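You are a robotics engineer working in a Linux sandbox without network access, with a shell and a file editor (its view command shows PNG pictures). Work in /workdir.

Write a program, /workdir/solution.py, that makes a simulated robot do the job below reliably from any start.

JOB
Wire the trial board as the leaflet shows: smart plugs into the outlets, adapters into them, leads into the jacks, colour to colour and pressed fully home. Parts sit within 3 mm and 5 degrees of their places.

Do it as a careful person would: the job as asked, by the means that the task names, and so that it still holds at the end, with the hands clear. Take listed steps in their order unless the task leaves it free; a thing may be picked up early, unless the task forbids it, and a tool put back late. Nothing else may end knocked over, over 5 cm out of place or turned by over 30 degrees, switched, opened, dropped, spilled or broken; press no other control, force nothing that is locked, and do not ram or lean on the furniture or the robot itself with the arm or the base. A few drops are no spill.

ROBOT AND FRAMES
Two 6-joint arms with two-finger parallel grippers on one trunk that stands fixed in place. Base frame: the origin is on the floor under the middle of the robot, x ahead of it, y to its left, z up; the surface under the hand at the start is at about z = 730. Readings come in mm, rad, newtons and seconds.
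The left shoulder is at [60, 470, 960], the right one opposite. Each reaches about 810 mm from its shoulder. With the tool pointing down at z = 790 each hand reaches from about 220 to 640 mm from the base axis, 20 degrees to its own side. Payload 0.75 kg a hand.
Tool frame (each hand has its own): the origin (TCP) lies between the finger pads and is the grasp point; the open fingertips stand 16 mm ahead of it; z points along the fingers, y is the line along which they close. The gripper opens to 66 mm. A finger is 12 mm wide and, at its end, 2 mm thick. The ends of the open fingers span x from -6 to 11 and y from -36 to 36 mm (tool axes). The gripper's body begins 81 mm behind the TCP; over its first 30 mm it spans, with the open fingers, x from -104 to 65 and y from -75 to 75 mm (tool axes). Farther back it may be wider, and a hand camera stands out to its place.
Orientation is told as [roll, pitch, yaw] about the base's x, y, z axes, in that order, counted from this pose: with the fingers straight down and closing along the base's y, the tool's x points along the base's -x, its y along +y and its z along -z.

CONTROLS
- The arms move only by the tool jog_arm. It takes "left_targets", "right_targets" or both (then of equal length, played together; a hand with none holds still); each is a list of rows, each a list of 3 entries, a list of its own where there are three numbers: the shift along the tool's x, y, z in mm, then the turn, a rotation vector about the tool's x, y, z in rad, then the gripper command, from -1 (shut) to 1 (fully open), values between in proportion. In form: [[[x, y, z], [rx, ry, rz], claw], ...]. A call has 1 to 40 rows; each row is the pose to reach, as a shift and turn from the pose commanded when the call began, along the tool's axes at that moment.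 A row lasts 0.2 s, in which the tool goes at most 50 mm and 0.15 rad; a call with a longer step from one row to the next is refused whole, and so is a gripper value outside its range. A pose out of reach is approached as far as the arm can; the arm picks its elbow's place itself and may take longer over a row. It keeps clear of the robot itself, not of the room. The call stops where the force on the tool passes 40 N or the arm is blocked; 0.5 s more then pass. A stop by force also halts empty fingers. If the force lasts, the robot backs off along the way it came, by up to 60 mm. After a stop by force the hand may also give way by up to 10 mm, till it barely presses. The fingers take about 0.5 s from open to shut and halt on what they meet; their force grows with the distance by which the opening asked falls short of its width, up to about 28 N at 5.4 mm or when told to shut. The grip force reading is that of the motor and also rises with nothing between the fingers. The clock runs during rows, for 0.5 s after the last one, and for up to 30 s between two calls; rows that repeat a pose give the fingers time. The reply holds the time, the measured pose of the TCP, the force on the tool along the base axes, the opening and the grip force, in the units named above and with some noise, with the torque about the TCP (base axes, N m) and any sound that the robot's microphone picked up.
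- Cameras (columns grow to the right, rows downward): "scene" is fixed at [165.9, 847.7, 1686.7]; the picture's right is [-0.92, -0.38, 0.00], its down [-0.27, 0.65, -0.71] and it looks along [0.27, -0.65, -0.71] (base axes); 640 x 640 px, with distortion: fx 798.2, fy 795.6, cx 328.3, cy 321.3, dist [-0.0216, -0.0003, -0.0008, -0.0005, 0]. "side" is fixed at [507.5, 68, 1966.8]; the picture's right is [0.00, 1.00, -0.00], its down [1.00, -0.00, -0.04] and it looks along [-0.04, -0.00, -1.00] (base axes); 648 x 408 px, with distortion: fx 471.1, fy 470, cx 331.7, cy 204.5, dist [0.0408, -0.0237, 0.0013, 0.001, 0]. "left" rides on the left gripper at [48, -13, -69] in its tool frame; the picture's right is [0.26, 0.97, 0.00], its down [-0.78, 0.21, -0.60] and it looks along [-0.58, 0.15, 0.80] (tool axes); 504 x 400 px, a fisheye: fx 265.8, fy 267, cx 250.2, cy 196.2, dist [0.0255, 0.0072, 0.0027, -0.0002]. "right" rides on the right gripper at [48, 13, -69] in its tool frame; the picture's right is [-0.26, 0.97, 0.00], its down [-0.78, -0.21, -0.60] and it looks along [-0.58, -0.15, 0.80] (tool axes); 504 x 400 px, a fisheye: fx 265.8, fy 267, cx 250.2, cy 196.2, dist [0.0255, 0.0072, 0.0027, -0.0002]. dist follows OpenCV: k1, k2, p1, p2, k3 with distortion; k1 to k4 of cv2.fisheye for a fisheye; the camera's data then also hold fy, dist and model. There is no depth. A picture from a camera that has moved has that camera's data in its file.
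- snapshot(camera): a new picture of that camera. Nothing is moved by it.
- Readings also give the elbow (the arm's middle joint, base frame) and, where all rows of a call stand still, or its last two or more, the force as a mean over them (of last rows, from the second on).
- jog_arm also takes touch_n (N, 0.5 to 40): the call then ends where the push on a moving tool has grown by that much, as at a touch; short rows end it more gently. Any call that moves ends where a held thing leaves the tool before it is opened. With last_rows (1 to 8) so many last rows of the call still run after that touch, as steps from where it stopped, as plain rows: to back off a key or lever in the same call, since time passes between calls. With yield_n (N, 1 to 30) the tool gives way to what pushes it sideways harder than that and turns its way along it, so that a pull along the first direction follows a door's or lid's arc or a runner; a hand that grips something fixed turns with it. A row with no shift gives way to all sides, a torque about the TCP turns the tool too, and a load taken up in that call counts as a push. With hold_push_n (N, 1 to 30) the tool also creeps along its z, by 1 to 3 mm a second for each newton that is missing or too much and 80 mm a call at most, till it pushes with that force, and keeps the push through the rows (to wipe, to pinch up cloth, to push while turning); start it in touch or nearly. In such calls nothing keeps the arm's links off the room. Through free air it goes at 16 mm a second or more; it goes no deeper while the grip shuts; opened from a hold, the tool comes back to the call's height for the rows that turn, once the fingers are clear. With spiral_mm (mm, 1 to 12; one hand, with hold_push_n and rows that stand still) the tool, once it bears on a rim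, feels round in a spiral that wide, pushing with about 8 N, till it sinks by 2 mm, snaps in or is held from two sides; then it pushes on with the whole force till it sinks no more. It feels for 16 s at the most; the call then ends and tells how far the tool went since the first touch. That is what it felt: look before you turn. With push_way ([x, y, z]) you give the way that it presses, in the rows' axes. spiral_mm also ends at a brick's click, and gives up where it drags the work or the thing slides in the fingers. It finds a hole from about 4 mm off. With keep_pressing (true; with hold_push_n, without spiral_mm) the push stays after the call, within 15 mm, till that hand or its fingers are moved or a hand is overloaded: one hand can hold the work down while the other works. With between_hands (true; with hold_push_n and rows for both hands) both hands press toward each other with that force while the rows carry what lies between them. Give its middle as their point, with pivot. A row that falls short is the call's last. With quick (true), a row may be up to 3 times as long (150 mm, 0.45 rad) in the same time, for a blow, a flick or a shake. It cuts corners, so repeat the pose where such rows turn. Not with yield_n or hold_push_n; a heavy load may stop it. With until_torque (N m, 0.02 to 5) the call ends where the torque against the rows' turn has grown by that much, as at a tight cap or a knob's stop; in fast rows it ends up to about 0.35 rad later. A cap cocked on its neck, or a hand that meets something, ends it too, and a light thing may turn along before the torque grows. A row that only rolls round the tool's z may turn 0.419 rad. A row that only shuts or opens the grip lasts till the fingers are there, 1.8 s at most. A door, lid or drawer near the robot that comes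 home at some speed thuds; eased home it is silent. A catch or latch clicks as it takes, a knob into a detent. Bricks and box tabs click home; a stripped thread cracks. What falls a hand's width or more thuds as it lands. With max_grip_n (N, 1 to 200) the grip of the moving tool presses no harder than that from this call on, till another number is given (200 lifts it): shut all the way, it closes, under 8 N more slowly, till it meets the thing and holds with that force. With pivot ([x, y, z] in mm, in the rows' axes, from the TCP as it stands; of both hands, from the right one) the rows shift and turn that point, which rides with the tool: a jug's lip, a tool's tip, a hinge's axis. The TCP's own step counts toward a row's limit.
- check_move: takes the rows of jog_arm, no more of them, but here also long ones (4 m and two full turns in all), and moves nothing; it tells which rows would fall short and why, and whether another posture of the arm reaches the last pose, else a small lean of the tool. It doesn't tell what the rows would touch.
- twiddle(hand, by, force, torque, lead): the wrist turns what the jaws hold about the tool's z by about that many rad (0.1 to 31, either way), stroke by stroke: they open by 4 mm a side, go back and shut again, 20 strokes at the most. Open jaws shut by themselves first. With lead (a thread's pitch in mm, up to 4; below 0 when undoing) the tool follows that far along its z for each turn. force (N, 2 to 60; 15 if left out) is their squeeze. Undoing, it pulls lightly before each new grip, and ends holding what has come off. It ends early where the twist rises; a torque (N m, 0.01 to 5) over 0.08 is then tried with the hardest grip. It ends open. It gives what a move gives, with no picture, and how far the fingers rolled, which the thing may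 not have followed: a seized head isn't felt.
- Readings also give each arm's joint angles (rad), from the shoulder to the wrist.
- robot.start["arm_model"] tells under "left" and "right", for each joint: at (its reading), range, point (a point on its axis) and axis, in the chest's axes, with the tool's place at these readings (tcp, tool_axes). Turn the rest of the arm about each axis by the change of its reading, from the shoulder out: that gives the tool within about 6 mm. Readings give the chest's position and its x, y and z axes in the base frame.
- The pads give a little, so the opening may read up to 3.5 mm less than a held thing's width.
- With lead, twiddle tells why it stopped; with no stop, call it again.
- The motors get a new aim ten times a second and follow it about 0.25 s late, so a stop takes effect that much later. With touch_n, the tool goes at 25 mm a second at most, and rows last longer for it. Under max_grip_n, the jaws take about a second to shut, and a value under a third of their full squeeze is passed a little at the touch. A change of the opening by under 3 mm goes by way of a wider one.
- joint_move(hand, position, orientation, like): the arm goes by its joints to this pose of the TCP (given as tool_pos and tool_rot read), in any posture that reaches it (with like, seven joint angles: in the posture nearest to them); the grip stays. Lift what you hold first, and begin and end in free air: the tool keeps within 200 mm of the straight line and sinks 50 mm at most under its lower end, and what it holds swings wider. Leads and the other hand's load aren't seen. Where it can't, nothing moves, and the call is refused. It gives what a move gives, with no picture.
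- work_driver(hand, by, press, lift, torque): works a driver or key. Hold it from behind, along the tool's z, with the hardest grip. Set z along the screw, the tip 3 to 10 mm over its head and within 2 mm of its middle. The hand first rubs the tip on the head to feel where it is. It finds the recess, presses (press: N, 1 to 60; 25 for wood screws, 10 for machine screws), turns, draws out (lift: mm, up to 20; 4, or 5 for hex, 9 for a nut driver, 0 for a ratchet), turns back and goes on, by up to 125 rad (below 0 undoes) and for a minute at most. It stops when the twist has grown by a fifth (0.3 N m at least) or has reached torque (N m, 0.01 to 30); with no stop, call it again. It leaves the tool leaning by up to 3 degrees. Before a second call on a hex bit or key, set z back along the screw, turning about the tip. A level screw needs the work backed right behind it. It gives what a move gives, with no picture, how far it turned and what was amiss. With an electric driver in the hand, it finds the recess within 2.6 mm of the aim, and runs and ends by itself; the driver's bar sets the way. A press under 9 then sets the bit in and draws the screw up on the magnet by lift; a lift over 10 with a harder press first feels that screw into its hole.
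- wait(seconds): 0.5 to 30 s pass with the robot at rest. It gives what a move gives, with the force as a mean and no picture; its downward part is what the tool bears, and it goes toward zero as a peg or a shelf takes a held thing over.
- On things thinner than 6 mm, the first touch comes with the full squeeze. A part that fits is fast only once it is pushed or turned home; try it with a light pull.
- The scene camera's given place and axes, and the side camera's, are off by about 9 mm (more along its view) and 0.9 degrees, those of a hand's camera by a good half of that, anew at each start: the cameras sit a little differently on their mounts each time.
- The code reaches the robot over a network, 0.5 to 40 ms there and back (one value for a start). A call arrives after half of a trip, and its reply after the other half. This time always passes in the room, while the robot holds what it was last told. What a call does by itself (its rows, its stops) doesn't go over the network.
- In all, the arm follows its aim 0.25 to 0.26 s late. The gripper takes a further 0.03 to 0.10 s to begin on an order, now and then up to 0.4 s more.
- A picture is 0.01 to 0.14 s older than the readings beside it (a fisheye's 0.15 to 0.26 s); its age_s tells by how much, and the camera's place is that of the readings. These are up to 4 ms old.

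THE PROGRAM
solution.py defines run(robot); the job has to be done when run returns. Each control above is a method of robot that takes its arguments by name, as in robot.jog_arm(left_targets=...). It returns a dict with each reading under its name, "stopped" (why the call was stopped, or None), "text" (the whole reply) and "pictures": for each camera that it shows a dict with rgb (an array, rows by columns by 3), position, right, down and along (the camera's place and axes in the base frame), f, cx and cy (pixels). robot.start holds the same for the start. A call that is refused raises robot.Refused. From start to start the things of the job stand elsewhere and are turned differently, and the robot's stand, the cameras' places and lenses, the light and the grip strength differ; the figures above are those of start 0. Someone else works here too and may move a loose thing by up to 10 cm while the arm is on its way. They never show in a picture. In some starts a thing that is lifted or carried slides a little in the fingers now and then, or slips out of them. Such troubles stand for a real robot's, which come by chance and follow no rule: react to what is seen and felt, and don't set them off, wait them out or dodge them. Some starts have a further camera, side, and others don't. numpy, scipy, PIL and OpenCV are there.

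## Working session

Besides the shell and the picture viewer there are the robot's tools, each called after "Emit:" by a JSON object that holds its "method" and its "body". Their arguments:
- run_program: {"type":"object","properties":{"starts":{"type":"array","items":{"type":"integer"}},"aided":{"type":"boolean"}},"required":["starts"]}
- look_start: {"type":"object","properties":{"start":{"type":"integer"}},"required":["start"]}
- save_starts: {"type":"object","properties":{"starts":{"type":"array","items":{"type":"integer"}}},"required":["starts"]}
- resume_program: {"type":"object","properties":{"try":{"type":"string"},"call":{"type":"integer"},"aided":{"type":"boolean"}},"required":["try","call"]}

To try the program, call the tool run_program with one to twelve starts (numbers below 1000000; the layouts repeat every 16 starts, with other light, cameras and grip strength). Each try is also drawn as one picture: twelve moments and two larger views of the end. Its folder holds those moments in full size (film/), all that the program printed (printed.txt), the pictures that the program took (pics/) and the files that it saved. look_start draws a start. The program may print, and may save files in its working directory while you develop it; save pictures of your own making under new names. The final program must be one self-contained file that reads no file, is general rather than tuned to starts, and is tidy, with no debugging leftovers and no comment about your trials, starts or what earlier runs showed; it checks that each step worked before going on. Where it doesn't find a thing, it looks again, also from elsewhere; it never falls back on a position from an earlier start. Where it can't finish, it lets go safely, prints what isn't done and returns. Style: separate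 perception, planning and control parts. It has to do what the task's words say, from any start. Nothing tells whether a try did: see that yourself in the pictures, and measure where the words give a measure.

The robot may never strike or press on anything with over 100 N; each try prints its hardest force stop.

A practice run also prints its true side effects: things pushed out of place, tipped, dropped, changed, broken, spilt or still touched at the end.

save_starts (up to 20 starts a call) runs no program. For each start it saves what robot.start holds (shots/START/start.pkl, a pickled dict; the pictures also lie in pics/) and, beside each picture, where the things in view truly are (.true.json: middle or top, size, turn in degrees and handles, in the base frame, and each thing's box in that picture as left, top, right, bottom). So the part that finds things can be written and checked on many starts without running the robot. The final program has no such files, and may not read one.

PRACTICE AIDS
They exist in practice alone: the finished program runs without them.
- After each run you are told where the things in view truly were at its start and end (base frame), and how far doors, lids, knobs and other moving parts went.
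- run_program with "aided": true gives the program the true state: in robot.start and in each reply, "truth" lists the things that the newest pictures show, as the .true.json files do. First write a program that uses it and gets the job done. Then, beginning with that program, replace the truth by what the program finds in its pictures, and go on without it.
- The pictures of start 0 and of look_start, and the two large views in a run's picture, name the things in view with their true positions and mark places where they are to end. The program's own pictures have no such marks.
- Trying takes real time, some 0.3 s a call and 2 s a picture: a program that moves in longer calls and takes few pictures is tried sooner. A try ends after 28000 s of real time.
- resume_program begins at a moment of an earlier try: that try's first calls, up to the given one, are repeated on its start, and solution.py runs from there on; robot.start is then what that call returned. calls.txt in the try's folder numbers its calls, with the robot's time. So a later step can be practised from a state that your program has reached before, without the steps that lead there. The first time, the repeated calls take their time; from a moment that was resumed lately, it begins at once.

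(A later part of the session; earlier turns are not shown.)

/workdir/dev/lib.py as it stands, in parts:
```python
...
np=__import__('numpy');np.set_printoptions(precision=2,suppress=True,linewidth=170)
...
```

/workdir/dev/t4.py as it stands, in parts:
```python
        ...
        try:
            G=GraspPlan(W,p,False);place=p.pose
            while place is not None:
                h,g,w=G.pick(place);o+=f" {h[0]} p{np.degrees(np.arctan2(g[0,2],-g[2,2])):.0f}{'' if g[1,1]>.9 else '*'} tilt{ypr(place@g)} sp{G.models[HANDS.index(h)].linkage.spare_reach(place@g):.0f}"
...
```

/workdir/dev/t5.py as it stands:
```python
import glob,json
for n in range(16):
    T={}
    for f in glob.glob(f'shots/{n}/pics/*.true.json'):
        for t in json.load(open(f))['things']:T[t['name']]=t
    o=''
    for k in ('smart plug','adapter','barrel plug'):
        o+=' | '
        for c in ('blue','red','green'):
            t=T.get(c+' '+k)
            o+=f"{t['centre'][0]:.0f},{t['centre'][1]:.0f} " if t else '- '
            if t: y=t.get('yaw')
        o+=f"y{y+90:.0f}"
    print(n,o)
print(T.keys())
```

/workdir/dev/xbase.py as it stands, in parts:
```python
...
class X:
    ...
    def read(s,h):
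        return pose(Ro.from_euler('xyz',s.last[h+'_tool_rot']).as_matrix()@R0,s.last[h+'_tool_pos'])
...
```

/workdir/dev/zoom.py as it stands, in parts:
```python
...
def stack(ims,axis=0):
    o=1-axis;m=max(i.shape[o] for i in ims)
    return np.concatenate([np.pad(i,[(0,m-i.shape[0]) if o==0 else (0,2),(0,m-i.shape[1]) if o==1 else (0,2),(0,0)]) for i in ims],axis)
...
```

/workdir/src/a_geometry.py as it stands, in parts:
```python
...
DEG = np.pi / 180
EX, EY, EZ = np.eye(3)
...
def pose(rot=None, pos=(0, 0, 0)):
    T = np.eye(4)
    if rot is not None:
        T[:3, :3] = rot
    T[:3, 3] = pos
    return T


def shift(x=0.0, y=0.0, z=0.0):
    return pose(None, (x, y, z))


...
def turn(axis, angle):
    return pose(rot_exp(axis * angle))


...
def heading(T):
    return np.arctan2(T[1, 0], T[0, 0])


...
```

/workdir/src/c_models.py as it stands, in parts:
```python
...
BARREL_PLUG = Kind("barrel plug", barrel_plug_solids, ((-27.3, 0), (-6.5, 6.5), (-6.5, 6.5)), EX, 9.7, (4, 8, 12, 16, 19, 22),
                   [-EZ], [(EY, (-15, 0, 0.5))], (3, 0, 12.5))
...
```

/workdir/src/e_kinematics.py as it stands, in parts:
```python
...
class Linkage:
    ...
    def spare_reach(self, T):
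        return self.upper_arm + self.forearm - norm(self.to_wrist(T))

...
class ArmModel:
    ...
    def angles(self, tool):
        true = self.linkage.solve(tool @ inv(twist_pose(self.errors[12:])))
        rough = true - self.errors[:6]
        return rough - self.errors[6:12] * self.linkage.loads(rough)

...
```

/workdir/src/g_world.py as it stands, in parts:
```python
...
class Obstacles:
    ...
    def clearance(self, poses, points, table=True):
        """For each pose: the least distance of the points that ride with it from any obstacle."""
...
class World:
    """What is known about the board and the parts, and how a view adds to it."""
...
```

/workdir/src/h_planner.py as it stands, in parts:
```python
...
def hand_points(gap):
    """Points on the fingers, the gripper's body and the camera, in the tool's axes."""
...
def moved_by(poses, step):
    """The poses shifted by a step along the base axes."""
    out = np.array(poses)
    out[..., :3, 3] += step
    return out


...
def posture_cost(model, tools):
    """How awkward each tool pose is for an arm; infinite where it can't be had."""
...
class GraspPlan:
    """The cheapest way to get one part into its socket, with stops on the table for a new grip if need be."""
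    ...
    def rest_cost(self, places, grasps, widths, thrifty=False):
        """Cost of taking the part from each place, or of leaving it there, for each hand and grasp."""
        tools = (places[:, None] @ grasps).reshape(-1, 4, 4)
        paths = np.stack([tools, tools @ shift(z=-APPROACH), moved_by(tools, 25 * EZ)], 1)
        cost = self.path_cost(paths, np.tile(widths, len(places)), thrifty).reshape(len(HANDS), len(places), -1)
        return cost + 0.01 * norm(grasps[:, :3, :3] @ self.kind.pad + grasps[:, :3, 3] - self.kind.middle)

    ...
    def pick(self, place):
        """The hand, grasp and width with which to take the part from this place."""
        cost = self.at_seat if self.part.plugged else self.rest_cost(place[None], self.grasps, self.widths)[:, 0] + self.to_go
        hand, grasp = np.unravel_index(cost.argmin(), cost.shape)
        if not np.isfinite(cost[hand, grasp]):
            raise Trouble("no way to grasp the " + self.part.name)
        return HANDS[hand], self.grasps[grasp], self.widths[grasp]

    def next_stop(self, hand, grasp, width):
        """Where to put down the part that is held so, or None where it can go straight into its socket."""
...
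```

```bash
cd /workdir; cat src/m_*.py; cat dev/hooks.py dev/rec.py dev/e9.py dev/brief.sh dev/lib.py dev/mk.sh dev/show.py dev/crop.py
```

```text
# =============================================================================
# The job
# =============================================================================

class Job:
    # Where a hand looks from: x, y toward its own side, z, pitch, yaw toward its own side.
    BOARD_VIEWS = ((390, 110, 930, 0, 0), (430, 90, 870, 25, -15))
    TABLE_VIEWS = ((340, 300, 920, 5, 0), (480, 320, 900, 20, 0), (340, 170, 920, 0, -20), (400, 430, 900, 10, 25),
                   (560, 230, 920, 25, -10), (330, 60, 900, -20, 0), (330, 330, 900, -25, 0), (560, 450, 920, 25, 10))
    ORDER = ([(SMART_PLUG, colour) for colour in COLOURS] + [(ADAPTER, colour) for colour in COLOURS]
             + [(BARREL_PLUG, colour) for colour in ("blue", "green", "red")])
    FLUSH = 0.7  # a gap (mm) that no more pressing is spent on
    SEATED = 2.0

    def __init__(self, robot):
        self.world = World(robot.start)
        self.hands = {name: Hand(robot, name, self.world) for name in HANDS}
        self.plans = {}
        self.check_views = {}

    def call(self, name):
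        """Hands the table over to one arm."""
        for hand in self.hands.values():
            if hand.name != name:
                hand.park()
        return self.hands[name]

    # ---- finding ----------------------------------------------------------------

    def look_from(self, name, tool):
        hand = self.call(name)
        hand.arm.open_to(66)
        hand.travel(tool, 42.0)
        picture = hand.eye.snapshot()
        if hand.eye.mount_count < 200 and hand.arm.gap > 64.5:
            hand.eye.measure_mount(picture)
        view = View(hand.eye, picture, hand.arm.gap)
        fit = self.world.sight_board(view)
        if fit:
            hand.eye.measure_glare(fit)
        return view

    def lookouts(self, name, places):
        side = self.hands[name].side
        return [(name, looking_pose((x, y * side, z), pitch, yaw * side)) for x, y, z, pitch, yaw in places]

    def survey(self):
        world = self.world
        for hand in self.hands.values():
            hand.arm.rebase()
        for name, kinds in (("left", (ADAPTER, BARREL_PLUG)), ("right", (SMART_PLUG,))):
            for lookout in self.lookouts(name, self.BOARD_VIEWS):
                self.look_from(*lookout)
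            for lookout in self.lookouts(name, self.TABLE_VIEWS):
                unsure = [p for p in world.parts if p.kind in kinds and not p.sure]
                if not unsure:
                    break
                world.search(self.look_from(*lookout), unsure)

    def locate(self, part):
        """Searches for a part and its fellows: round its last place, then all over the table."""
        world = self.world
        fellows = [p for p in world.parts if p.kind is part.kind and not p.plugged]
        last = apply(part.pose, part.kind.middle) if part.pose is not None else np.array([400.0, 0, 0])
        last[2] = TABLE_Z + 20
        for fellow in fellows:
            fellow.merit = 0.0

        def search(lookouts, done):
            for lookout in lookouts:
                if not done():
                    world.search(self.look_from(*lookout), fellows, part)

        search(viewpoints(world, last), lambda: part.sure)
        for name in HANDS if last[1] > 0 else HANDS[::-1]:
            search(self.lookouts(name, self.BOARD_VIEWS[:1] + self.TABLE_VIEWS), lambda: part.merit)
        if not part.merit:
            raise Trouble("the %s is not to be found" % part.name)
        search(viewpoints(world, apply(part.pose, part.kind.middle)), lambda: part.sure)
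        self.plans.clear()

    # ---- taking and leaving -----------------------------------------------------

    def pick(self, part, name, grasp, width):
        hand = self.call(name)
        hand.arm.open_to(width + SPARE_OPENING)
        back = shift(z=-APPROACH)
        hand.travel(self.world.place_of(part) @ grasp @ back)
        part.pose = self.world.place_of(part)
        self.world.measure(hand.look(), part, 8, 5)
        hand.home_in(part.pose @ grasp @ back, part.pose @ grasp @ shift(z=-25), 2.0, 2)
        self.world.measure(hand.look(), part, 3, 2)
        hand.glide(part.pose @ grasp, 5)
        hand.take(part, width)
        if not hand.gripping:
            hand.let_go()
            raise Trouble("the fingers did not close on the %s" % part.name)
        if not part.plugged:
            hand.slide(28 * EZ, 5)
        self.check_load(hand)

    def check_load(self, hand):
        """Measures how the part lies in the fingers; returns the view."""
        if not hand.gripping:
            raise Trouble("the %s is not in the hand" % hand.load.name)
        view = hand.look()
        hand.grasp = self.world.measure_grasp(view, hand.load, hand.grasp)
        return view

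    def set_down(self, hand, station):
        part = hand.load
        hand.glide(station @ hand.grasp, 4)
        hand.let_go()
        part.pose = station

    def put_down(self, hand, station):
        part = hand.load
        hand.travel(moved_by(station, 25 * EZ) @ hand.grasp)
        self.check_load(hand)
        self.set_down(hand, station)
        self.world.measure(hand.look(), part, 4, 5)

    # ---- plugging in ------------------------------------------------------------

    def sight_socket(self, hand, strained=False):
        """Looks at the held part and its socket together; returns the socket's pose and the part's pose in it."""
        part, view = hand.load, self.check_load(hand)
        socket = self.world.measure_socket(view, part, [(part.shape, view.tool @ inv(hand.grasp))], strained)
        return socket, inv(socket) @ view.tool @ inv(hand.grasp)

    def enter(self, hand):
        """Gets the prongs into the mouth of the socket; returns the socket's pose."""
        part, kind = hand.load, hand.load.kind
        aside = np.zeros(3)

        def before(socket, distance):
            return socket @ shift(*(aside - (kind.prong + distance) * kind.way)) @ hand.grasp

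        hand.travel(before(self.world.board @ part.socket(), 18))
        socket, _ = self.sight_socket(hand)
        for attempt in range(5):
            for distance in (4, 2.5, 2.5, 2.5)[attempt > 0:]:
                hand.home_in(before(socket, 18), before(socket, distance), 0.8, 3)
                socket, lie = self.sight_socket(hand)
                miss, distance = kind.tip(lie)
                if norm(miss - aside) < 0.7 and distance < 5:
                    break
            hand.slide((distance + 5.5) * socket[:3, :3] @ kind.way, 2)
            _, lie = self.sight_socket(hand, True)
            if kind.entered(lie):
                part.plugged, part.lie = True, lie
                return socket
            aside = np.clip(aside - 0.5 * kind.tip(lie)[0], -2, 2)
        raise Trouble("the %s does not enter its socket" % part.name)

    def press_home(self, hand, socket):
        """Pushes harder and harder, righting the part as it leans, till it has snapped in and lies flush."""
        part, kind = hand.load, hand.load.kind
        way, lean, snaps = socket[:3, :3] @ kind.way, np.zeros(3), hand.arm.snaps
        try:
            hand.glide(socket @ hand.grasp, 2)
            for force in kind.forces:
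                hand.press(socket @ pose(rot_exp(lean)) @ hand.grasp, force * way)
                part.lie = self.sight_socket(hand, True)[1]
                if hand.arm.snaps > snaps and kind.gap(part.lie) < self.FLUSH:
                    break
                lean = np.clip(lean - 0.7 * rot_log(part.lie[:3, :3]), -3 * DEG, 3 * DEG)
            hand.press(socket @ part.lie @ hand.grasp, 0 * way)
        finally:
            part.snapped |= hand.arm.snaps > snaps

    def check_seat(self, hand, part):
        self.world.measure_lie(hand.look(), part)
        part.seated = part.kind.gap(part.lie) < self.SEATED and norm(rot_log(part.lie[:3, :3])) < 4.5 * DEG
        self.check_views[part] = hand.name, hand.tool

    def insert(self, hand):
        part = hand.load
        socket = self.sight_socket(hand)[0] if part.plugged else self.enter(hand)
        self.press_home(hand, socket)
        hand.let_go()
        self.check_seat(hand, part)

    # ---- the whole --------------------------------------------------------------

    def plan(self, part, choose):
        """Asks the plain plan for a choice and, where that has none, the one that may turn the part any way."""
        for anyhow in (False, True):
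            if (part, anyhow) not in self.plans:
                self.plans[part, anyhow] = GraspPlan(self.world, part, anyhow)
            try:
                return choose(self.plans[part, anyhow])
            except Trouble:
                if anyhow:
                    raise

    def holder_of(self, part):
        return next((hand for hand in self.hands.values() if hand.load is part), None)

    def advance(self, part):
        """Takes a part one step toward its socket."""
        hand = self.holder_of(part)
        if hand:
            station = None if part.plugged else self.plan(part, lambda plan: plan.next_stop(hand.name, hand.grasp, hand.width))
            self.insert(hand) if station is None else self.put_down(hand, station)
        else:
            if not part.merit:
                self.locate(part)
            self.pick(part, *self.plan(part, lambda plan: plan.pick(self.world.place_of(part))))

    def recover(self, part, trouble):
        """Brings the hands into a known state after a step has gone wrong."""
        hand = self.holder_of(part)
        if hand and part.plugged:
            hand.press(hand.tool, np.zeros(3))
            hand.let_go()
            self.check_seat(hand, part)
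        elif hand:
            hand.arm.grip(0)
            if hand.gripping:
                hand.glide(raised(hand.model.linkage, hand.tool, hand.tool[2, 3] + 20))
            else:
                hand.let_go()
                part.merit = 0.0
        elif isinstance(trouble, Blocked):
            part.merit = part.merit if part.plugged else 0.0
            for hand in self.hands.values():
                if hand.tool[2, 3] < 880:
                    hand.glide(hand.tool @ shift(z=-30))

    def install(self, part):
        presses = 0
        for _ in range(24):
            try:
                self.advance(part)
            except Trouble as trouble:
                print(trouble)
                try:
                    self.recover(part, trouble)
                except Trouble as further:
                    print(further)
            if part.plugged and not part.held:
                presses += 1
                if part.seated and (part.snapped or presses > 2):
                    return
        raise Trouble("the %s could not be plugged in" % part.name)

    def work(self):
        self.survey()
        for kind, colour in self.ORDER:
            self.install(self.world.part(kind, colour))
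            if kind is ADAPTER:
                self.world.part(BARREL_PLUG, colour).merit = 0.0
        for hand in self.hands.values():
            hand.park()


import sys
_print=print
def shape_name(sh):
    for i,k in enumerate(KINDS):
        if sh is k.holder: return (i,'holder')
        for c in COLOURS:
            if sh is k.shapes[c]: return (i,c)
    return 'board'
def _hooks(robot):
    np.set_printoptions(precision=1,suppress=True,linewidth=200)
    LOG=open('dbg.txt','w')
    def log(*a): _print(len([e for e in robot.log if e['name']!='note']),*a,file=LOG,flush=True)
    globals()['log']=log;globals()['print']=lambda *a:(log('PRINT',*a),_print(*a) if 'Done' in str(a) or 'done' in str(a) else 0)
    def dots(f):
        o=f.outline
        if len(o)<8: return np.zeros((0,3))
        m=o.linearise(f.view)[0];return np.c_[o.origin+m[:,None]*o.normal,o.match(m,2.)[1]].astype(np.float32)
    def note(s,view,part,f):
        robot.note(fit=part.name,dots=dots(f),view=f.view,q=f.quality,mount=view.mount,glare=view.photo.glare,held=part.held,camera=view.camera,tool=view.tool,holder=part.holder,others=[(shape_name(b[0]),b[1]) for b in s.bodies([part])])
    def wrap(cls,name):
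        def deco(g):
            f=getattr(cls,name);setattr(cls,name,lambda *a,**k:g(f,*a,**k))
        return deco
    fits=[]
    @wrap(World,'fit_part')
    def _(f,s,view,part,*a,**k): r=f(s,view,part,*a,**k);fits.append((part,r));return r
    @wrap(World,'refit')
    def _(f,s,view,part,guess,*a,**k):
        fits.clear();r=f(s,view,part,guess,*a,**k);b=r or max((x[1] for x in fits),key=lambda x:x.merit);note(s,view,part,b);t=pose_twist(inv(guess)@b.pose)
        log(f"  fit{'' if r else ' FAILED'} {part.name} q{b.quality:.2f} n{b.count:.0f} sup{b.support:.2f} x{len(fits)} d",t[:3],t[3:]/DEG);return r
    @wrap(World,'search')
    def _(f,s,view,parts,*a):
        fits.clear();t=_time.process_time();f(s,view,parts,*a);o=''
        for p in parts:
            F=[x[1] for x in fits if x[0] is p]
            if F: b=max(F,key=lambda x:x.merit);note(s,view,p,b);o+=f" {p.name[:7]} q{b.quality:.2f} m{b.merit:.0f}{'+' if b.merit==p.merit else ''}"
        log('  search',o,f'{_time.process_time()-t:.0f}s')
    @wrap(World,'sight_board')
    def _(f,s,view,*a,**k):
        r=f(s,view,*a,**k)
        if r: robot.note(fit='board',dots=dots(r),view=r.view,q=r.quality)
        log('  board',r and f'q{r.quality:.2f} n{r.count:.0f} s{r.surprise:.0f}');return r
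    @wrap(Job,'sight_socket')
    def _(f,s,hand,*a):
        S,lie=f(s,hand,*a);k=hand.load.kind;m,d=k.tip(lie);log('  tip',m[np.abs(k.way)<.5],f'd {d:.1f} rot',rot_log(lie[:3,:3])/DEG,'F',hand.arm.force,'snaps',hand.arm.snaps);return S,lie
    @wrap(Job,'check_seat')
    def _(f,s,hand,p):
        f(s,hand,p);log('SEAT',p.name,p.lie[:3,3],rot_log(p.lie[:3,:3])/DEG,'seated' if p.seated else 'NOT SEATED','snapped' if p.snapped else 'NO SNAP')
    def traced(cls,name,show):
        @wrap(cls,name)
        def _(f,s,*a,**k): log(name.upper(),show(s,*a));return f(s,*a,**k)
    traced(Job,'pick',lambda s,p,n,g,w:f"{p.name} {n} at {p.pose[:3,3]} y{heading(p.pose)/DEG:.0f} up{p.pose[2,:3]} g{g[:3,3]} pitch {np.arctan2(g[0,2],-g[2,2])/DEG:.0f}{'' if g[1,1]>.9 else '*'}")
    traced(Job,'put_down',lambda s,h,st:f"{st[:3,3]} y{heading(st)/DEG:.0f} up{st[2,:3]} gap {h.arm.gap}")
    traced(Job,'locate',lambda s,p:p.name);traced(Job,'insert',lambda s,h:f"{h.load.name} {h.name} gap {h.arm.gap}")
    @wrap(Arm,'press')
    def _(f,s,F): log('  press',f"{norm(F):.0f}");f(s,F)
    @wrap(Arm,'home_in')
    def _(f,s,b,g,*a,**k):
        n=len(robot.log);f(s,b,g,*a,**k);log('  home',len(robot.log)-n,s.pose[:3,3]-s.linkage.forward(g)[:3,3],round(separation(s.pose,s.linkage.forward(g))[1]/DEG,1),'trim',s.trim[s.way,np.arange(6)]*1e3)
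import pickle as _pickle, time as _time
class Recorder:
    def __init__(s,robot):
        s._r=robot;s.start=robot.start;s.Refused=robot.Refused;s.log=[];s.tag='';s.probe=lambda:None
    def __getattr__(s,name):
        f=getattr(s._r,name)
        def g(**kw):
            r=f(**kw);s.log.append(dict(name=name,tag=s.tag,kw=kw,reply=dict(r)));return r
        return g
    def note(s,**kw): s.log.append(dict(name='note',tag=s.tag,**kw))
    def save(s): _pickle.dump(dict(start=dict(s.start),log=s.log),open('log.pkl','wb'))
def toolT(p,pitch=0,yaw=0,roll=0):
    return pose(rot_exp(EZ*yaw*DEG)@rot_exp(-EY*pitch*DEG)@rot_exp(EX*roll*DEG)@TOOL_DOWN,p)
def run(robot):
    robot=Recorder(robot);_hooks(robot)
    try: Job(robot).work()
    except Trouble as e: log('TROUBLE',e)
    finally: robot.save()
#!/bin/bash
# key lines of a dbg.txt (V=1: also tips and presses)
if [ -n "$V" ]; then X='^$'; else X='  tip\|  press\|  search'; fi
grep -v ' board q0.[789]\| board q1' $1/dbg.txt | grep -v 'fit [a-z].*q\(0.[89]\|1.0\)' | grep -v '  home ' | grep -v 'board None' | grep -v "$X" | sed 's/  */ /g;s/\[ /[/g;s/ \]/]/g;s/ smart plug/S/;s/ adapter/A/;s/ barrel plug/B/'
import sys,pickle,glob,json,time,os
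np=__import__('numpy');np.set_printoptions(precision=2,suppress=True,linewidth=170)
for f in sorted(glob.glob('/workdir/src/*.py')): exec(compile(open(f).read(),f,'exec'))
exec(open('/workdir/dev/zoom.py').read())
def overlay(pic,items,s=2,box=None):
    """items: (outline, view)"""
    im=cv2.cvtColor(np.ascontiguousarray(pic['rgb']),cv2.COLOR_RGB2BGR)
    box=box or (0,0,im.shape[1],im.shape[0])
    z=zoom(im,box,s,grid=0)
    for o,view in items:
        if not len(o): continue
        o.search(view,4);g,t=o.match(np.zeros(len(o)),1.5)
        for p,tt in zip(o.origin,t):
            q=(p-box[:2]+.5)*s-.5
            cv2.circle(z,(int(round(q[0]*8)),int(round(q[1]*8))),8,(0,255,255) if tt>.25 else (255,0,255),-1,cv2.LINE_AA,3)
    return z
class FakeRobot:
    def __init__(s,L): s.start=L['start']
def truth_of(L):
    T={}
    def add(t):
        t=t['things'] if isinstance(t,dict) and 'things' in t else t
        for x in t: T[x['name']]=x
    add(L['start'].get('truth',[]))
    for e in L['log']:
        if 'reply' in e: add(e['reply'].get('truth',[]))
    return T
def pics_of(L):
    last=L['start']
    for e in L['log']:
        if e['name']=='snapshot':
            h=e['kw']['camera']
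            if h in HANDS: yield h,e['reply']['pictures'][h],last[h+'_finger_gap'],e
        elif 'reply' in e and 'left_finger_gap' in e['reply']: last=e['reply']
#!/bin/bash
# dev/mk.sh extra files... -> solution.py
cd /workdir; cat src/*.py "$@" > solution.py; python3 -m py_compile solution.py && wc -l solution.py
# dev/show.py run cols scale callnumbers... : pictures with fitted dots
exec(open('/workdir/dev/lib.py').read())
L=pickle.load(open(sys.argv[1]+'/log.pkl','rb'));cols=int(sys.argv[2]);sc=float(sys.argv[3]);want=list(map(int,sys.argv[4:]));n=0;ims={}
for e in L['log']:
    if e['name']!='note':
        n+=1
        if e['name']=='snapshot' and n in want:
            ims[n]=cv2.resize(cv2.cvtColor(np.ascontiguousarray(e['reply']['pictures'][e['kw']['camera']]['rgb']),cv2.COLOR_RGB2BGR),None,fx=sc,fy=sc,interpolation=cv2.INTER_CUBIC);cv2.putText(ims[n],str(n),(25,15),0,.5,(0,0,255),2)
    elif 'dots' in e and n in ims and not os.environ.get('BARE'):
        for x,y,t in e['dots']: cv2.circle(ims[n],(int(((x+.5)*sc-.5)*8),int(((y+.5)*sc-.5)*8)),6,(0,255,255) if t>.25 else (255,0,255),-1,cv2.LINE_AA,3)
I=list(ims.values());cv2.imwrite('/workdir/v/a.png',stack([stack(I[i:i+cols],1) for i in range(0,len(I),cols)]))
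# dev/crop.py run cols px calls... : crops round the fitted part
exec(open('/workdir/dev/lib.py').read())
L=pickle.load(open(sys.argv[1]+'/log.pkl','rb'));cols=int(sys.argv[2]);px=int(sys.argv[3]);want=list(map(int,sys.argv[4:]));n=0;ims={}
for e in L['log']:
    if e['name']!='note':
        n+=1
        if e['name']=='snapshot': pic=e['reply']['pictures'][e['kw']['camera']]
    elif e.get('fit','board')!='board' and n in want:
        k=[k for k in KINDS if e['fit'].endswith(k.name)][0];P=Lens(pic).project(apply(e['view'],k.shapes['red'].corners));c=(P.min(0)+P.max(0))/2;r=(P.max(0)-P.min(0)).max()*.62+4;sc=px/2/r
        im=cv2.warpAffine(cv2.cvtColor(np.ascontiguousarray(pic['rgb']),cv2.COLOR_RGB2BGR),np.array([[sc,0,px/2-sc*c[0]],[0,sc,px/2-sc*c[1]]]),(px,px),flags=cv2.INTER_CUBIC)
        if os.environ.get('GAMMA'): im=(255*(im/255)**.6).astype(np.uint8)
        if not os.environ.get('BARE'):
            for x,y,t in e['dots']: cv2.circle(im,(int(((x-c[0])*sc+px/2)*8),int(((y-c[1])*sc+px/2)*8)),6,(0,255,255) if t>.25 else (255,0,255),-1,cv2.LINE_AA,3)
        cv2.putText(im,str(n),(5,15),0,.5,(0,0,255),2);ims[n]=im
I=list(ims.values());cv2.imwrite('/workdir/v/a.png',stack([stack(I[i:i+cols],1) for i in range(0,len(I),cols)]))
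```

```bash
cd /workdir; sed -i 's/G=GraspPlan(W,p,False);place=p.pose/G=GraspPlan(W,p,False);place=p.pose;cnt=0/; s/while place is not None:/while place is not None and (cnt:=cnt+1)<4:/' dev/t4.py; timeout 300 python3 dev/t4.py 3 7 1
```

```text
start 3
   blue smar r p15 tilt15 sp160 seat sp20 3.0
   red smart r p8 tilt8 sp149 ->[287,46 y-60 x^-36 tilt29] l p23 tilt14 sp63 seat sp34 2.7
   green sma r p0 tilt0 sp120 ->[338,0 y0 x^27 tilt27] l p8 tilt34 sp110 seat sp43 2.6
   blue adapno way to grasp the blue adapter 2.9
   red adapt l p38 tilt38 sp36 seat sp69 3.2
   green ada l p23 tilt23 sp26 seat sp79 2.2
   blue barr l p15 tilt15 sp58 ->[304,0 y0 x^0 tilt15] r p15 tilt15 sp104 seat sp78 0.5
   red barre l p8 tilt8 sp138 ->[304,0 y0 x^0 tilt8] r p15 tilt15 sp104 seat sp144 0.5
   green bar l p8 tilt8 sp191 ->[304,0 y0 x^0 tilt8] r p15 tilt15 sp104 seat sp112 0.4
start 7
   blue smar r p30 tilt30 sp302 seat sp53 2.1
   red smart r p0 tilt0 sp301 ->[287,46 y-60 x^-36 tilt36] l p23 tilt14 sp63 seat sp34 2.8
   green sma r p0 tilt0 sp271 ->[338,0 y0 x^27 tilt27] l p8 tilt34 sp110 seat sp43 2.7
   blue adapno way to grasp the blue adapter 3.1
   red adapt l p30 tilt30 sp34 seat sp48 3.4
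   green ada l p15 tilt15 sp35 seat sp60 2.0
   blue barr l p23* tilt23 sp51 ->[288,93 y100 x^0 tilt23] r p15 tilt15 sp54 seat sp78 0.5
   red barre l p8 tilt8 sp155 ->[304,0 y0 x^0 tilt8] r p15 tilt15 sp103 seat sp144 0.4
   green bar l p8 tilt8 sp215 ->[304,0 y0 x^0 tilt8] r p15 tilt15 sp103 seat sp112 0.5
start 1
   blue smar r p15 tilt15 sp112 ->[287,46 y-60 x^-36 tilt21] l p30 tilt6 sp89 seat sp76 2.3
   red smart r p23 tilt23 sp104 ->[287,-46 y60 x^-36 tilt14] l p15 tilt21 sp89 seat sp86 2.7
   green sma r p0 tilt0 sp48 ->[338,0 y0 x^27 tilt27] l p0 tilt27 sp102 seat sp81 2.6
   blue adap l p30 tilt30 sp50 seat sp75 2.8
   red adapt l p23 tilt23 sp55 seat sp104 3.3
   green ada l p15 tilt15 sp45 seat sp123 3.3
   blue barr l p0 tilt0 sp216 ->[304,40 y0 x^0 tilt0] l p0 tilt0 sp117 ->[304,40 y0 x^0 tilt0] l p0 tilt0 sp117 ->[304,40 y0 x^0 tilt0] seat sp-24 0.7
   red barre l p0* tilt0 sp254 ->[292,53 y80 x^0 tilt0] r p15 tilt15 sp98 seat sp78 0.6
   green bar l p15* tilt15 sp225 ->[339,-40 y0 x^0 tilt15] r p23 tilt23 sp137 seat sp58 0.6
```

View /workdir/start0/pics/000_scene.png

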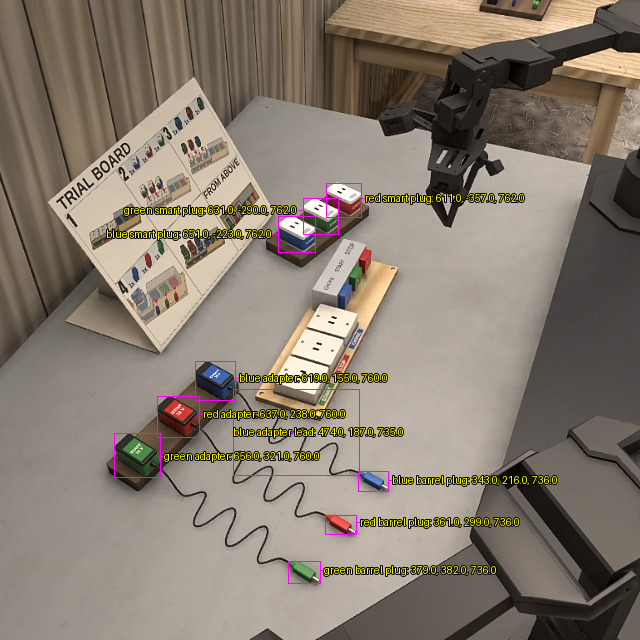

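```bash
cd /workdir; cat > dev/t6.py <<'E'
exec(open('dev/lib.py').read())
def world_of(n):
    s=pickle.load(open(f'shots/{n}/start.pkl','rb'));W=World(s);W.calibration.board=shift(502,130 if n==1 else 30,730);T={}
    for f in glob.glob(f'shots/{n}/pics/*.true.json'):
        for t in json.load(open(f))['things']:T[t['name']]=t
    for p in W.parts:
        if p.name not in T: continue
        t=T[p.name];k=p.kind;R=turn(EZ,(t['yaw']+(-90 if k is BARREL_PLUG else 90))*DEG)
        p.pose=shift(*t['centre'][:2],0)@R@(shift(-k.middle[0],0,751) if k.holder else k.on_table[0]);p.holder=p.pose if k.holder else None
    return W
E
cat > /tmp/a.py <<'E'
exec(open('dev/t6.py').read())
W=world_of(1)
for p in W.parts[:6]: p.plugged=True
p=W.parts[6];G=GraspPlan(W,p,False)
pit=np.degrees(np.arctan2(G.grasps[:,0,2],-G.grasps[:,2,2]))
for i in np.flatnonzero(np.isfinite(G.at_seat).any(0)): print(pit[i].round(),G.at_seat[:,i])
h,g,w=G.pick(p.pose);st=G.next_stop(h,g,w)
a=G.rest_cost(st[None],G.grasps,G.widths)[:,0];b=G.rest_cost(st[None],G.grasps,G.widths,True)[:,0]
for i in np.flatnonzero(np.isfinite(b).any(0)): print(pit[i].round(),G.grasps[i,1,1].round(),a[:,i],b[:,i],G.to_go[:,i])
for n in (3,7):
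    W=world_of(n);p=W.parts[3];print(n,p.pose[:3,3],heading(p.pose)/DEG)
    G=GraspPlan(W,p,False);T=p.pose@G.grasps
    for hand,m in enumerate(G.models):
        sp=m.linkage.spare_reach(T);tilt=np.degrees(np.arccos(-T[:,2,2]))
        for i in np.flatnonzero((sp>0)&(tilt<75)): print(hand,i,G.widths[i],sp[i].round(),tilt[i].round(),m.angles(T[i]),G.obstacles.clearance(T[i:i+1],hand_points(G.widths[i]+18)),G.to_go[hand,i])
E
timeout 200 python3 /tmp/a.py; python3 dev/t5.py 2>&1 | head -40
```

```text
53.0 [4.37 4.44]
45.0 [3.18 3.25]
38.0 [2.26 2.34]
30.0 [1.85 2.07]
23.0 [2.01 2.52]
30.0 1.0 [inf inf] [2.22 2.42] [1.85 2.07]
23.0 1.0 [inf inf] [0.24 0.45] [2.01 2.52]
15.0 1.0 [0.11 0.35] [0.11 0.35] [4.37 4.36]
8.0 1.0 [0.07 0.36] [0.07 0.36] [4.33 4.37]
0.0 1.0 [0.05 0.42] [0.05 0.42] [4.3 4.4]
-8.0 1.0 [0.06 0.68] [0.06 0.68] [4.31 4.44]
-15.0 1.0 [0.17  inf] [0.17  inf] [4.33 4.45]
-22.0 1.0 [0.36  inf] [0.36  inf] [4.43 4.53]
-8.0 -1.0 [0.17 0.69] [0.17 0.69] [4.43 4.44]
-15.0 -1.0 [0.28  inf] [0.28  inf] [4.48 4.48]
-22.0 -1.0 [0.48  inf] [0.48  inf] [4.56 4.58]
-30.0 -1.0 [0.78  inf] [0.78  inf] [4.84 4.8 ]
-38.0 -1.0 [1.51  inf] [1.51  inf] [5.29 5.19]
3 [767.38 292.68 751.  ] 20.0
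0 3 31.0 14.0 68.0 [-0.43  1.54  0.43  1.43  0.72 -1.75] [3.74] 3.3037427912005137
0 4 31.0 10.0 60.0 [-0.42  1.54  0.36  1.14  0.72 -1.47] [6.67] 3.2042679041966533
0 5 31.0 1.0 52.0 [-0.4   1.61  0.13  0.82  0.83 -1.14] [5.95] 3.180992480357101
0 51 31.0 15.0 68.0 [-0.43  1.55  0.44  1.45  0.72  1.37] [-27.8] 3.4837516444577683
0 52 31.0 11.0 60.0 [-0.42  1.54  0.38  1.16  0.71  1.64] [-11.16] 3.552725605391874
0 53 31.0 3.0 52.0 [-0.4   1.58  0.21  0.86  0.8   1.94] [6.29] 3.437939539865588
0 99 31.0 23.0 68.0 [-0.45  1.49  0.55  1.49  0.72 -1.84] [5.74] 3.205648121774816
0 100 31.0 18.0 60.0 [-0.43  1.47  0.49  1.22  0.71 -1.58] [8.67] 3.1583984096360647
0 101 31.0 10.0 52.0 [-0.41  1.49  0.37  0.92  0.76 -1.28] [7.95] 3.0780169869436795
0 147 31.0 23.0 68.0 [-0.45  1.49  0.56  1.51  0.72  1.28] [-25.8] 3.3701499024812347
0 148 31.0 20.0 60.0 [-0.43  1.47  0.51  1.24  0.7   1.54] [-9.16] 3.4351292423661346
0 149 31.0 12.0 52.0 [-0.42  1.48  0.4   0.94  0.75  1.82] [8.29] 3.586946305056638
0 150 31.0 1.0 45.0 [-0.4   1.58  0.14  0.65  0.91  2.12] [8.1] 3.284613639577647
0 195 31.0 32.0 68.0 [-0.46  1.44  0.65  1.54  0.73 -1.91] [7.74] 3.299617077883089
0 196 31.0 27.0 60.0 [-0.45  1.42  0.6   1.27  0.7  -1.66] [10.67] 3.1659562843904885
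0 197 31.0 19.0 52.0 [-0.43  1.43  0.5   0.98  0.73 -1.37] [9.95] 3.129962727106153
0 198 31.0 8.0 45.0 [-0.4   1.48  0.32  0.7   0.85 -1.09] [9.39] 3.244225729013575
0 243 31.0 32.0 68.0 [-0.46  1.44  0.65  1.55  0.74  1.21] [-23.8] 3.487535805207851
0 244 31.0 28.0 60.0 [-0.45  1.42  0.61  1.29  0.7   1.46] [-7.16] 3.496477990190225
0 245 31.0 21.0 52.0 [-0.43  1.42  0.53  1.    0.72  1.74] [10.29] 3.2289859855095053
0 246 31.0 10.0 45.0 [-0.41  1.46  0.37  0.72  0.83  2.01] [10.1] 3.347279771681892
7 [742.28 295.94 751.  ] 22.0
0 3 31.0 33.0 68.0 [-0.45  1.44  0.67  1.55  0.76 -1.94] [3.74] 3.303217242572651
0 4 31.0 29.0 60.0 [-0.44  1.41  0.62  1.29  0.72 -1.7 ] [6.67] 3.204331834506084
0 5 31.0 22.0 52.0 [-0.42  1.42  0.54  1.01  0.74 -1.42] [5.95] 3.180301566290614
0 6 31.0 11.0 45.0 [-0.39  1.46  0.38  0.73  0.84 -1.15] [5.39] 2.8190672188778008
0 51 31.0 34.0 68.0 [-0.46  1.44  0.67  1.56  0.76  1.18] [-27.8] 3.4830977964564775
0 52 31.0 30.0 60.0 [-0.44  1.42  0.64  1.31  0.72  1.42] [-11.16] 3.5519161820377914
0 53 31.0 24.0 52.0 [-0.42  1.41  0.56  1.03  0.73  1.69] [6.29] 3.4374480785323533
0 54 31.0 13.0 45.0 [-0.4   1.44  0.42  0.75  0.82  1.96] [6.1] 3.4901263934874267
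0 55 31.0 0.0 38.0 [-0.38  1.6   0.04  0.5   1.05  2.23] [5.63] 3.4952238455581117
0 99 31.0 42.0 68.0 [-0.47  1.4   0.74  1.58  0.77 -2.  ] [5.74] 3.205050458935428
0 100 31.0 38.0 60.0 [-0.45  1.37  0.71  1.33  0.72 -1.76] [8.67] 3.1577877623652744
0 101 31.0 30.0 52.0 [-0.43  1.37  0.63  1.05  0.73 -1.49] [7.95] 3.0773582588322985
0 102 31.0 19.0 45.0 [-0.41  1.39  0.51  0.78  0.8  -1.23] [7.39] 3.1969404756987636
0 103 31.0 6.0 38.0 [-0.38  1.48  0.27  0.54  0.96 -0.99] [7.02] 3.217253376898734
0 147 31.0 42.0 68.0 [-0.47  1.4   0.75  1.59  0.77  1.13] [-25.8] 3.3695192420946354
0 148 31.0 39.0 60.0 [-0.46  1.37  0.72  1.35  0.72  1.35] [-9.16] 3.434360877171175
0 149 31.0 32.0 52.0 [-0.44  1.36  0.65  1.07  0.72  1.62] [8.29] 3.5859262124597935
0 150 31.0 22.0 45.0 [-0.41  1.38  0.54  0.8   0.79  1.89] [8.1] 3.283749580234993
0 151 31.0 9.0 38.0 [-0.39  1.45  0.34  0.56  0.93  2.12] [7.63] 3.419046552362706
0 195 31.0 50.0 68.0 [-0.49  1.36  0.81  1.61  0.78 -2.04] [7.74] 3.299604807795118
0 196 31.0 46.0 60.0 [-0.47  1.33  0.78  1.37  0.73 -1.82] [10.67] 3.16604899868327
0 197 31.0 38.0 52.0 [-0.45  1.32  0.72  1.09  0.72 -1.56] [9.95] 3.129330700530188
0 198 31.0 28.0 45.0 [-0.42  1.34  0.61  0.82  0.78 -1.29] [9.39] 3.243399963480327
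0 199 31.0 14.0 38.0 [-0.4   1.39  0.43  0.58  0.9  -1.05] [9.02] 3.337566075453852
0 243 31.0 50.0 68.0 [-0.49  1.37  0.82  1.62  0.79  1.08] [-23.8] 3.4874688514664993
0 244 31.0 47.0 60.0 [-0.47  1.34  0.79  1.38  0.73  1.3 ] [-7.16] 3.496377560741961
0 245 31.0 40.0 52.0 [-0.45  1.32  0.73  1.11  0.72  1.56] [10.29] 3.228348918648274
0 246 31.0 30.0 45.0 [-0.43  1.33  0.64  0.84  0.76  1.82] [10.1] 3.3464398821375942
0 247 31.0 17.0 38.0 [-0.4   1.38  0.48  0.59  0.88  2.06] [9.63] 3.4825178652957436
0 248 31.0 2.0 30.0 [-0.38  1.51  0.16  0.4   1.11  2.27] [9.34] 3.551308960420717
0  | 651,-223 611,-357 631,-290 y-17 | 619,155 637,238 656,321 y-12 | 343,216 361,299 379,382 y-12
1  | 561,-222 634,-341 597,-281 y31 | 660,241 660,326 661,411 y0 | 377,242 377,327 377,412 y0
2  | 557,-347 573,-486 565,-417 y7 | 662,111 665,196 669,281 y-2 | 379,123 382,208 386,293 y-2
3  | 528,-324 536,-463 532,-394 y3 | 760,290 731,370 703,450 y20 | 493,195 464,275 436,355 y20
4  | 576,-291 647,-412 611,-352 y30 | 605,168 616,253 626,337 y-7 | 324,203 335,287 345,372 y-7
5  | 397,-281 416,-420 406,-350 y8 | 650,174 656,259 662,344 y-4 | 368,193 373,278 379,363 y-4
6  | 566,-306 609,-439 588,-373 y18 | 618,167 635,250 651,333 y-11 | 340,222 357,305 373,388 y-11
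7  | 388,-301 355,-437 372,-369 y-14 | 735,293 703,371 670,450 y22 | 473,184 441,263 408,342 y22
8  | 413,-331 359,-460 386,-395 y-23 | 729,199 738,283 748,368 y-6 | 447,230 457,315 466,399 y-6
9  | 410,-302 482,-422 446,-362 y31 | 636,90 641,175 647,259 y-4 | 353,108 359,193 364,278 y-4
10  | 592,-285 507,-397 549,-341 y-37 | 648,188 622,269 596,350 y18 | 378,102 352,183 326,264 y18
11  | 620,-293 661,-427 640,-360 y17 | 659,239 636,321 613,403 y15 | 386,164 363,246 340,328 y15
12  | 344,-247 427,-359 386,-303 y36 | 603,190 595,274 587,359 y6 | 322,162 313,247 305,331 y6
13  | 479,-304 462,-443 470,-373 y-7 | 693,267 684,351 675,436 y6 | 411,236 402,321 393,405 y6
14  | 597,-294 521,-411 559,-352 y-33 | 631,215 638,299 644,384 y-5 | 348,237 355,322 362,406 y-5
15  | 363,-212 423,-338 393,-275 y26 | 693,199 699,284 705,369 y-4 | 410,219 416,304 422,388 y-4
dict_keys(['green smart plug', 'red smart plug', 'blue smart plug', 'green adapter', 'red adapter', 'blue adapter', 'green barrel plug', 'red barrel plug', 'blue barrel plug', 'blue adapter lead', 'smart plug holder', 'red adapter lead', 'green adapter lead', 'adapter holder'])
```

```bash
cd /workdir; cat > /tmp/a.py <<'E'
exec(open('dev/t6.py').read())
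for n in (3,7):
    W=world_of(n);p=W.parts[3]
    G=GraspPlan(W,p,False);T=p.pose@G.grasps;m=G.models[0]
    print(m.linkage.limits)
    for i in (101,197,198):
        P=np.stack([T[i],T[i]@shift(z=-45),moved_by(T[i],25*EZ)])
        print(n,i,posture_cost(m,P),G.obstacles.clearance(P,hand_points(49)),m.angles(P)[:,1:3].ravel())
E
timeout 200 python3 /tmp/a.py; python3 -c "
import pickle;s=pickle.load(open('/workdir/shots/0/start.pkl','rb'));print(s['arm_model']['left']['range'],s['arm_model']['left']['at'])"
```

```text
[[-3.05 -1.62 -0.16 -3.05 -1.83 -3.05]
 [ 3.05  1.42  2.91  3.05  2.2   3.05]]
3 101 [ inf 2.59  inf] [ 7.95 29.29 21.04] [1.49 0.37 1.28 0.71 1.43 0.4 ]
3 197 [ inf 2.46  inf] [ 9.95 32.76 25.38] [1.43 0.5  1.24 0.78 1.37 0.53]
3 198 [inf 1.8 inf] [ 9.39 32.76 25.38] [1.48 0.32 1.26 0.65 1.43 0.34]
[[-3.05 -1.62 -0.16 -3.05 -1.83 -3.06]
 [ 3.05  1.42  2.91  3.05  2.2   3.05]]
7 101 [ inf 2.4  2.76] [ 7.95 28.5  20.26] [1.37 0.63 1.2  0.87 1.31 0.66]
7 197 [ inf 2.34 2.54] [ 9.95 31.97 24.6 ] [1.32 0.72 1.17 0.93 1.27 0.74]
7 198 [ inf 1.46 1.92] [ 9.39 31.97 24.6 ] [1.34 0.61 1.18 0.82 1.29 0.62]
[[-3.05433, 3.05433], [-1.81514, 1.22173], [0.0, 0.0], [0.03491, 3.10669], [-3.05433, 3.05433], [-1.8326, 2.19911], [-3.05433, 3.05433]] [-0.83409, 0.08762, 0.0, 1.82369, -0.0007, 1.26449, -0.83374]
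```

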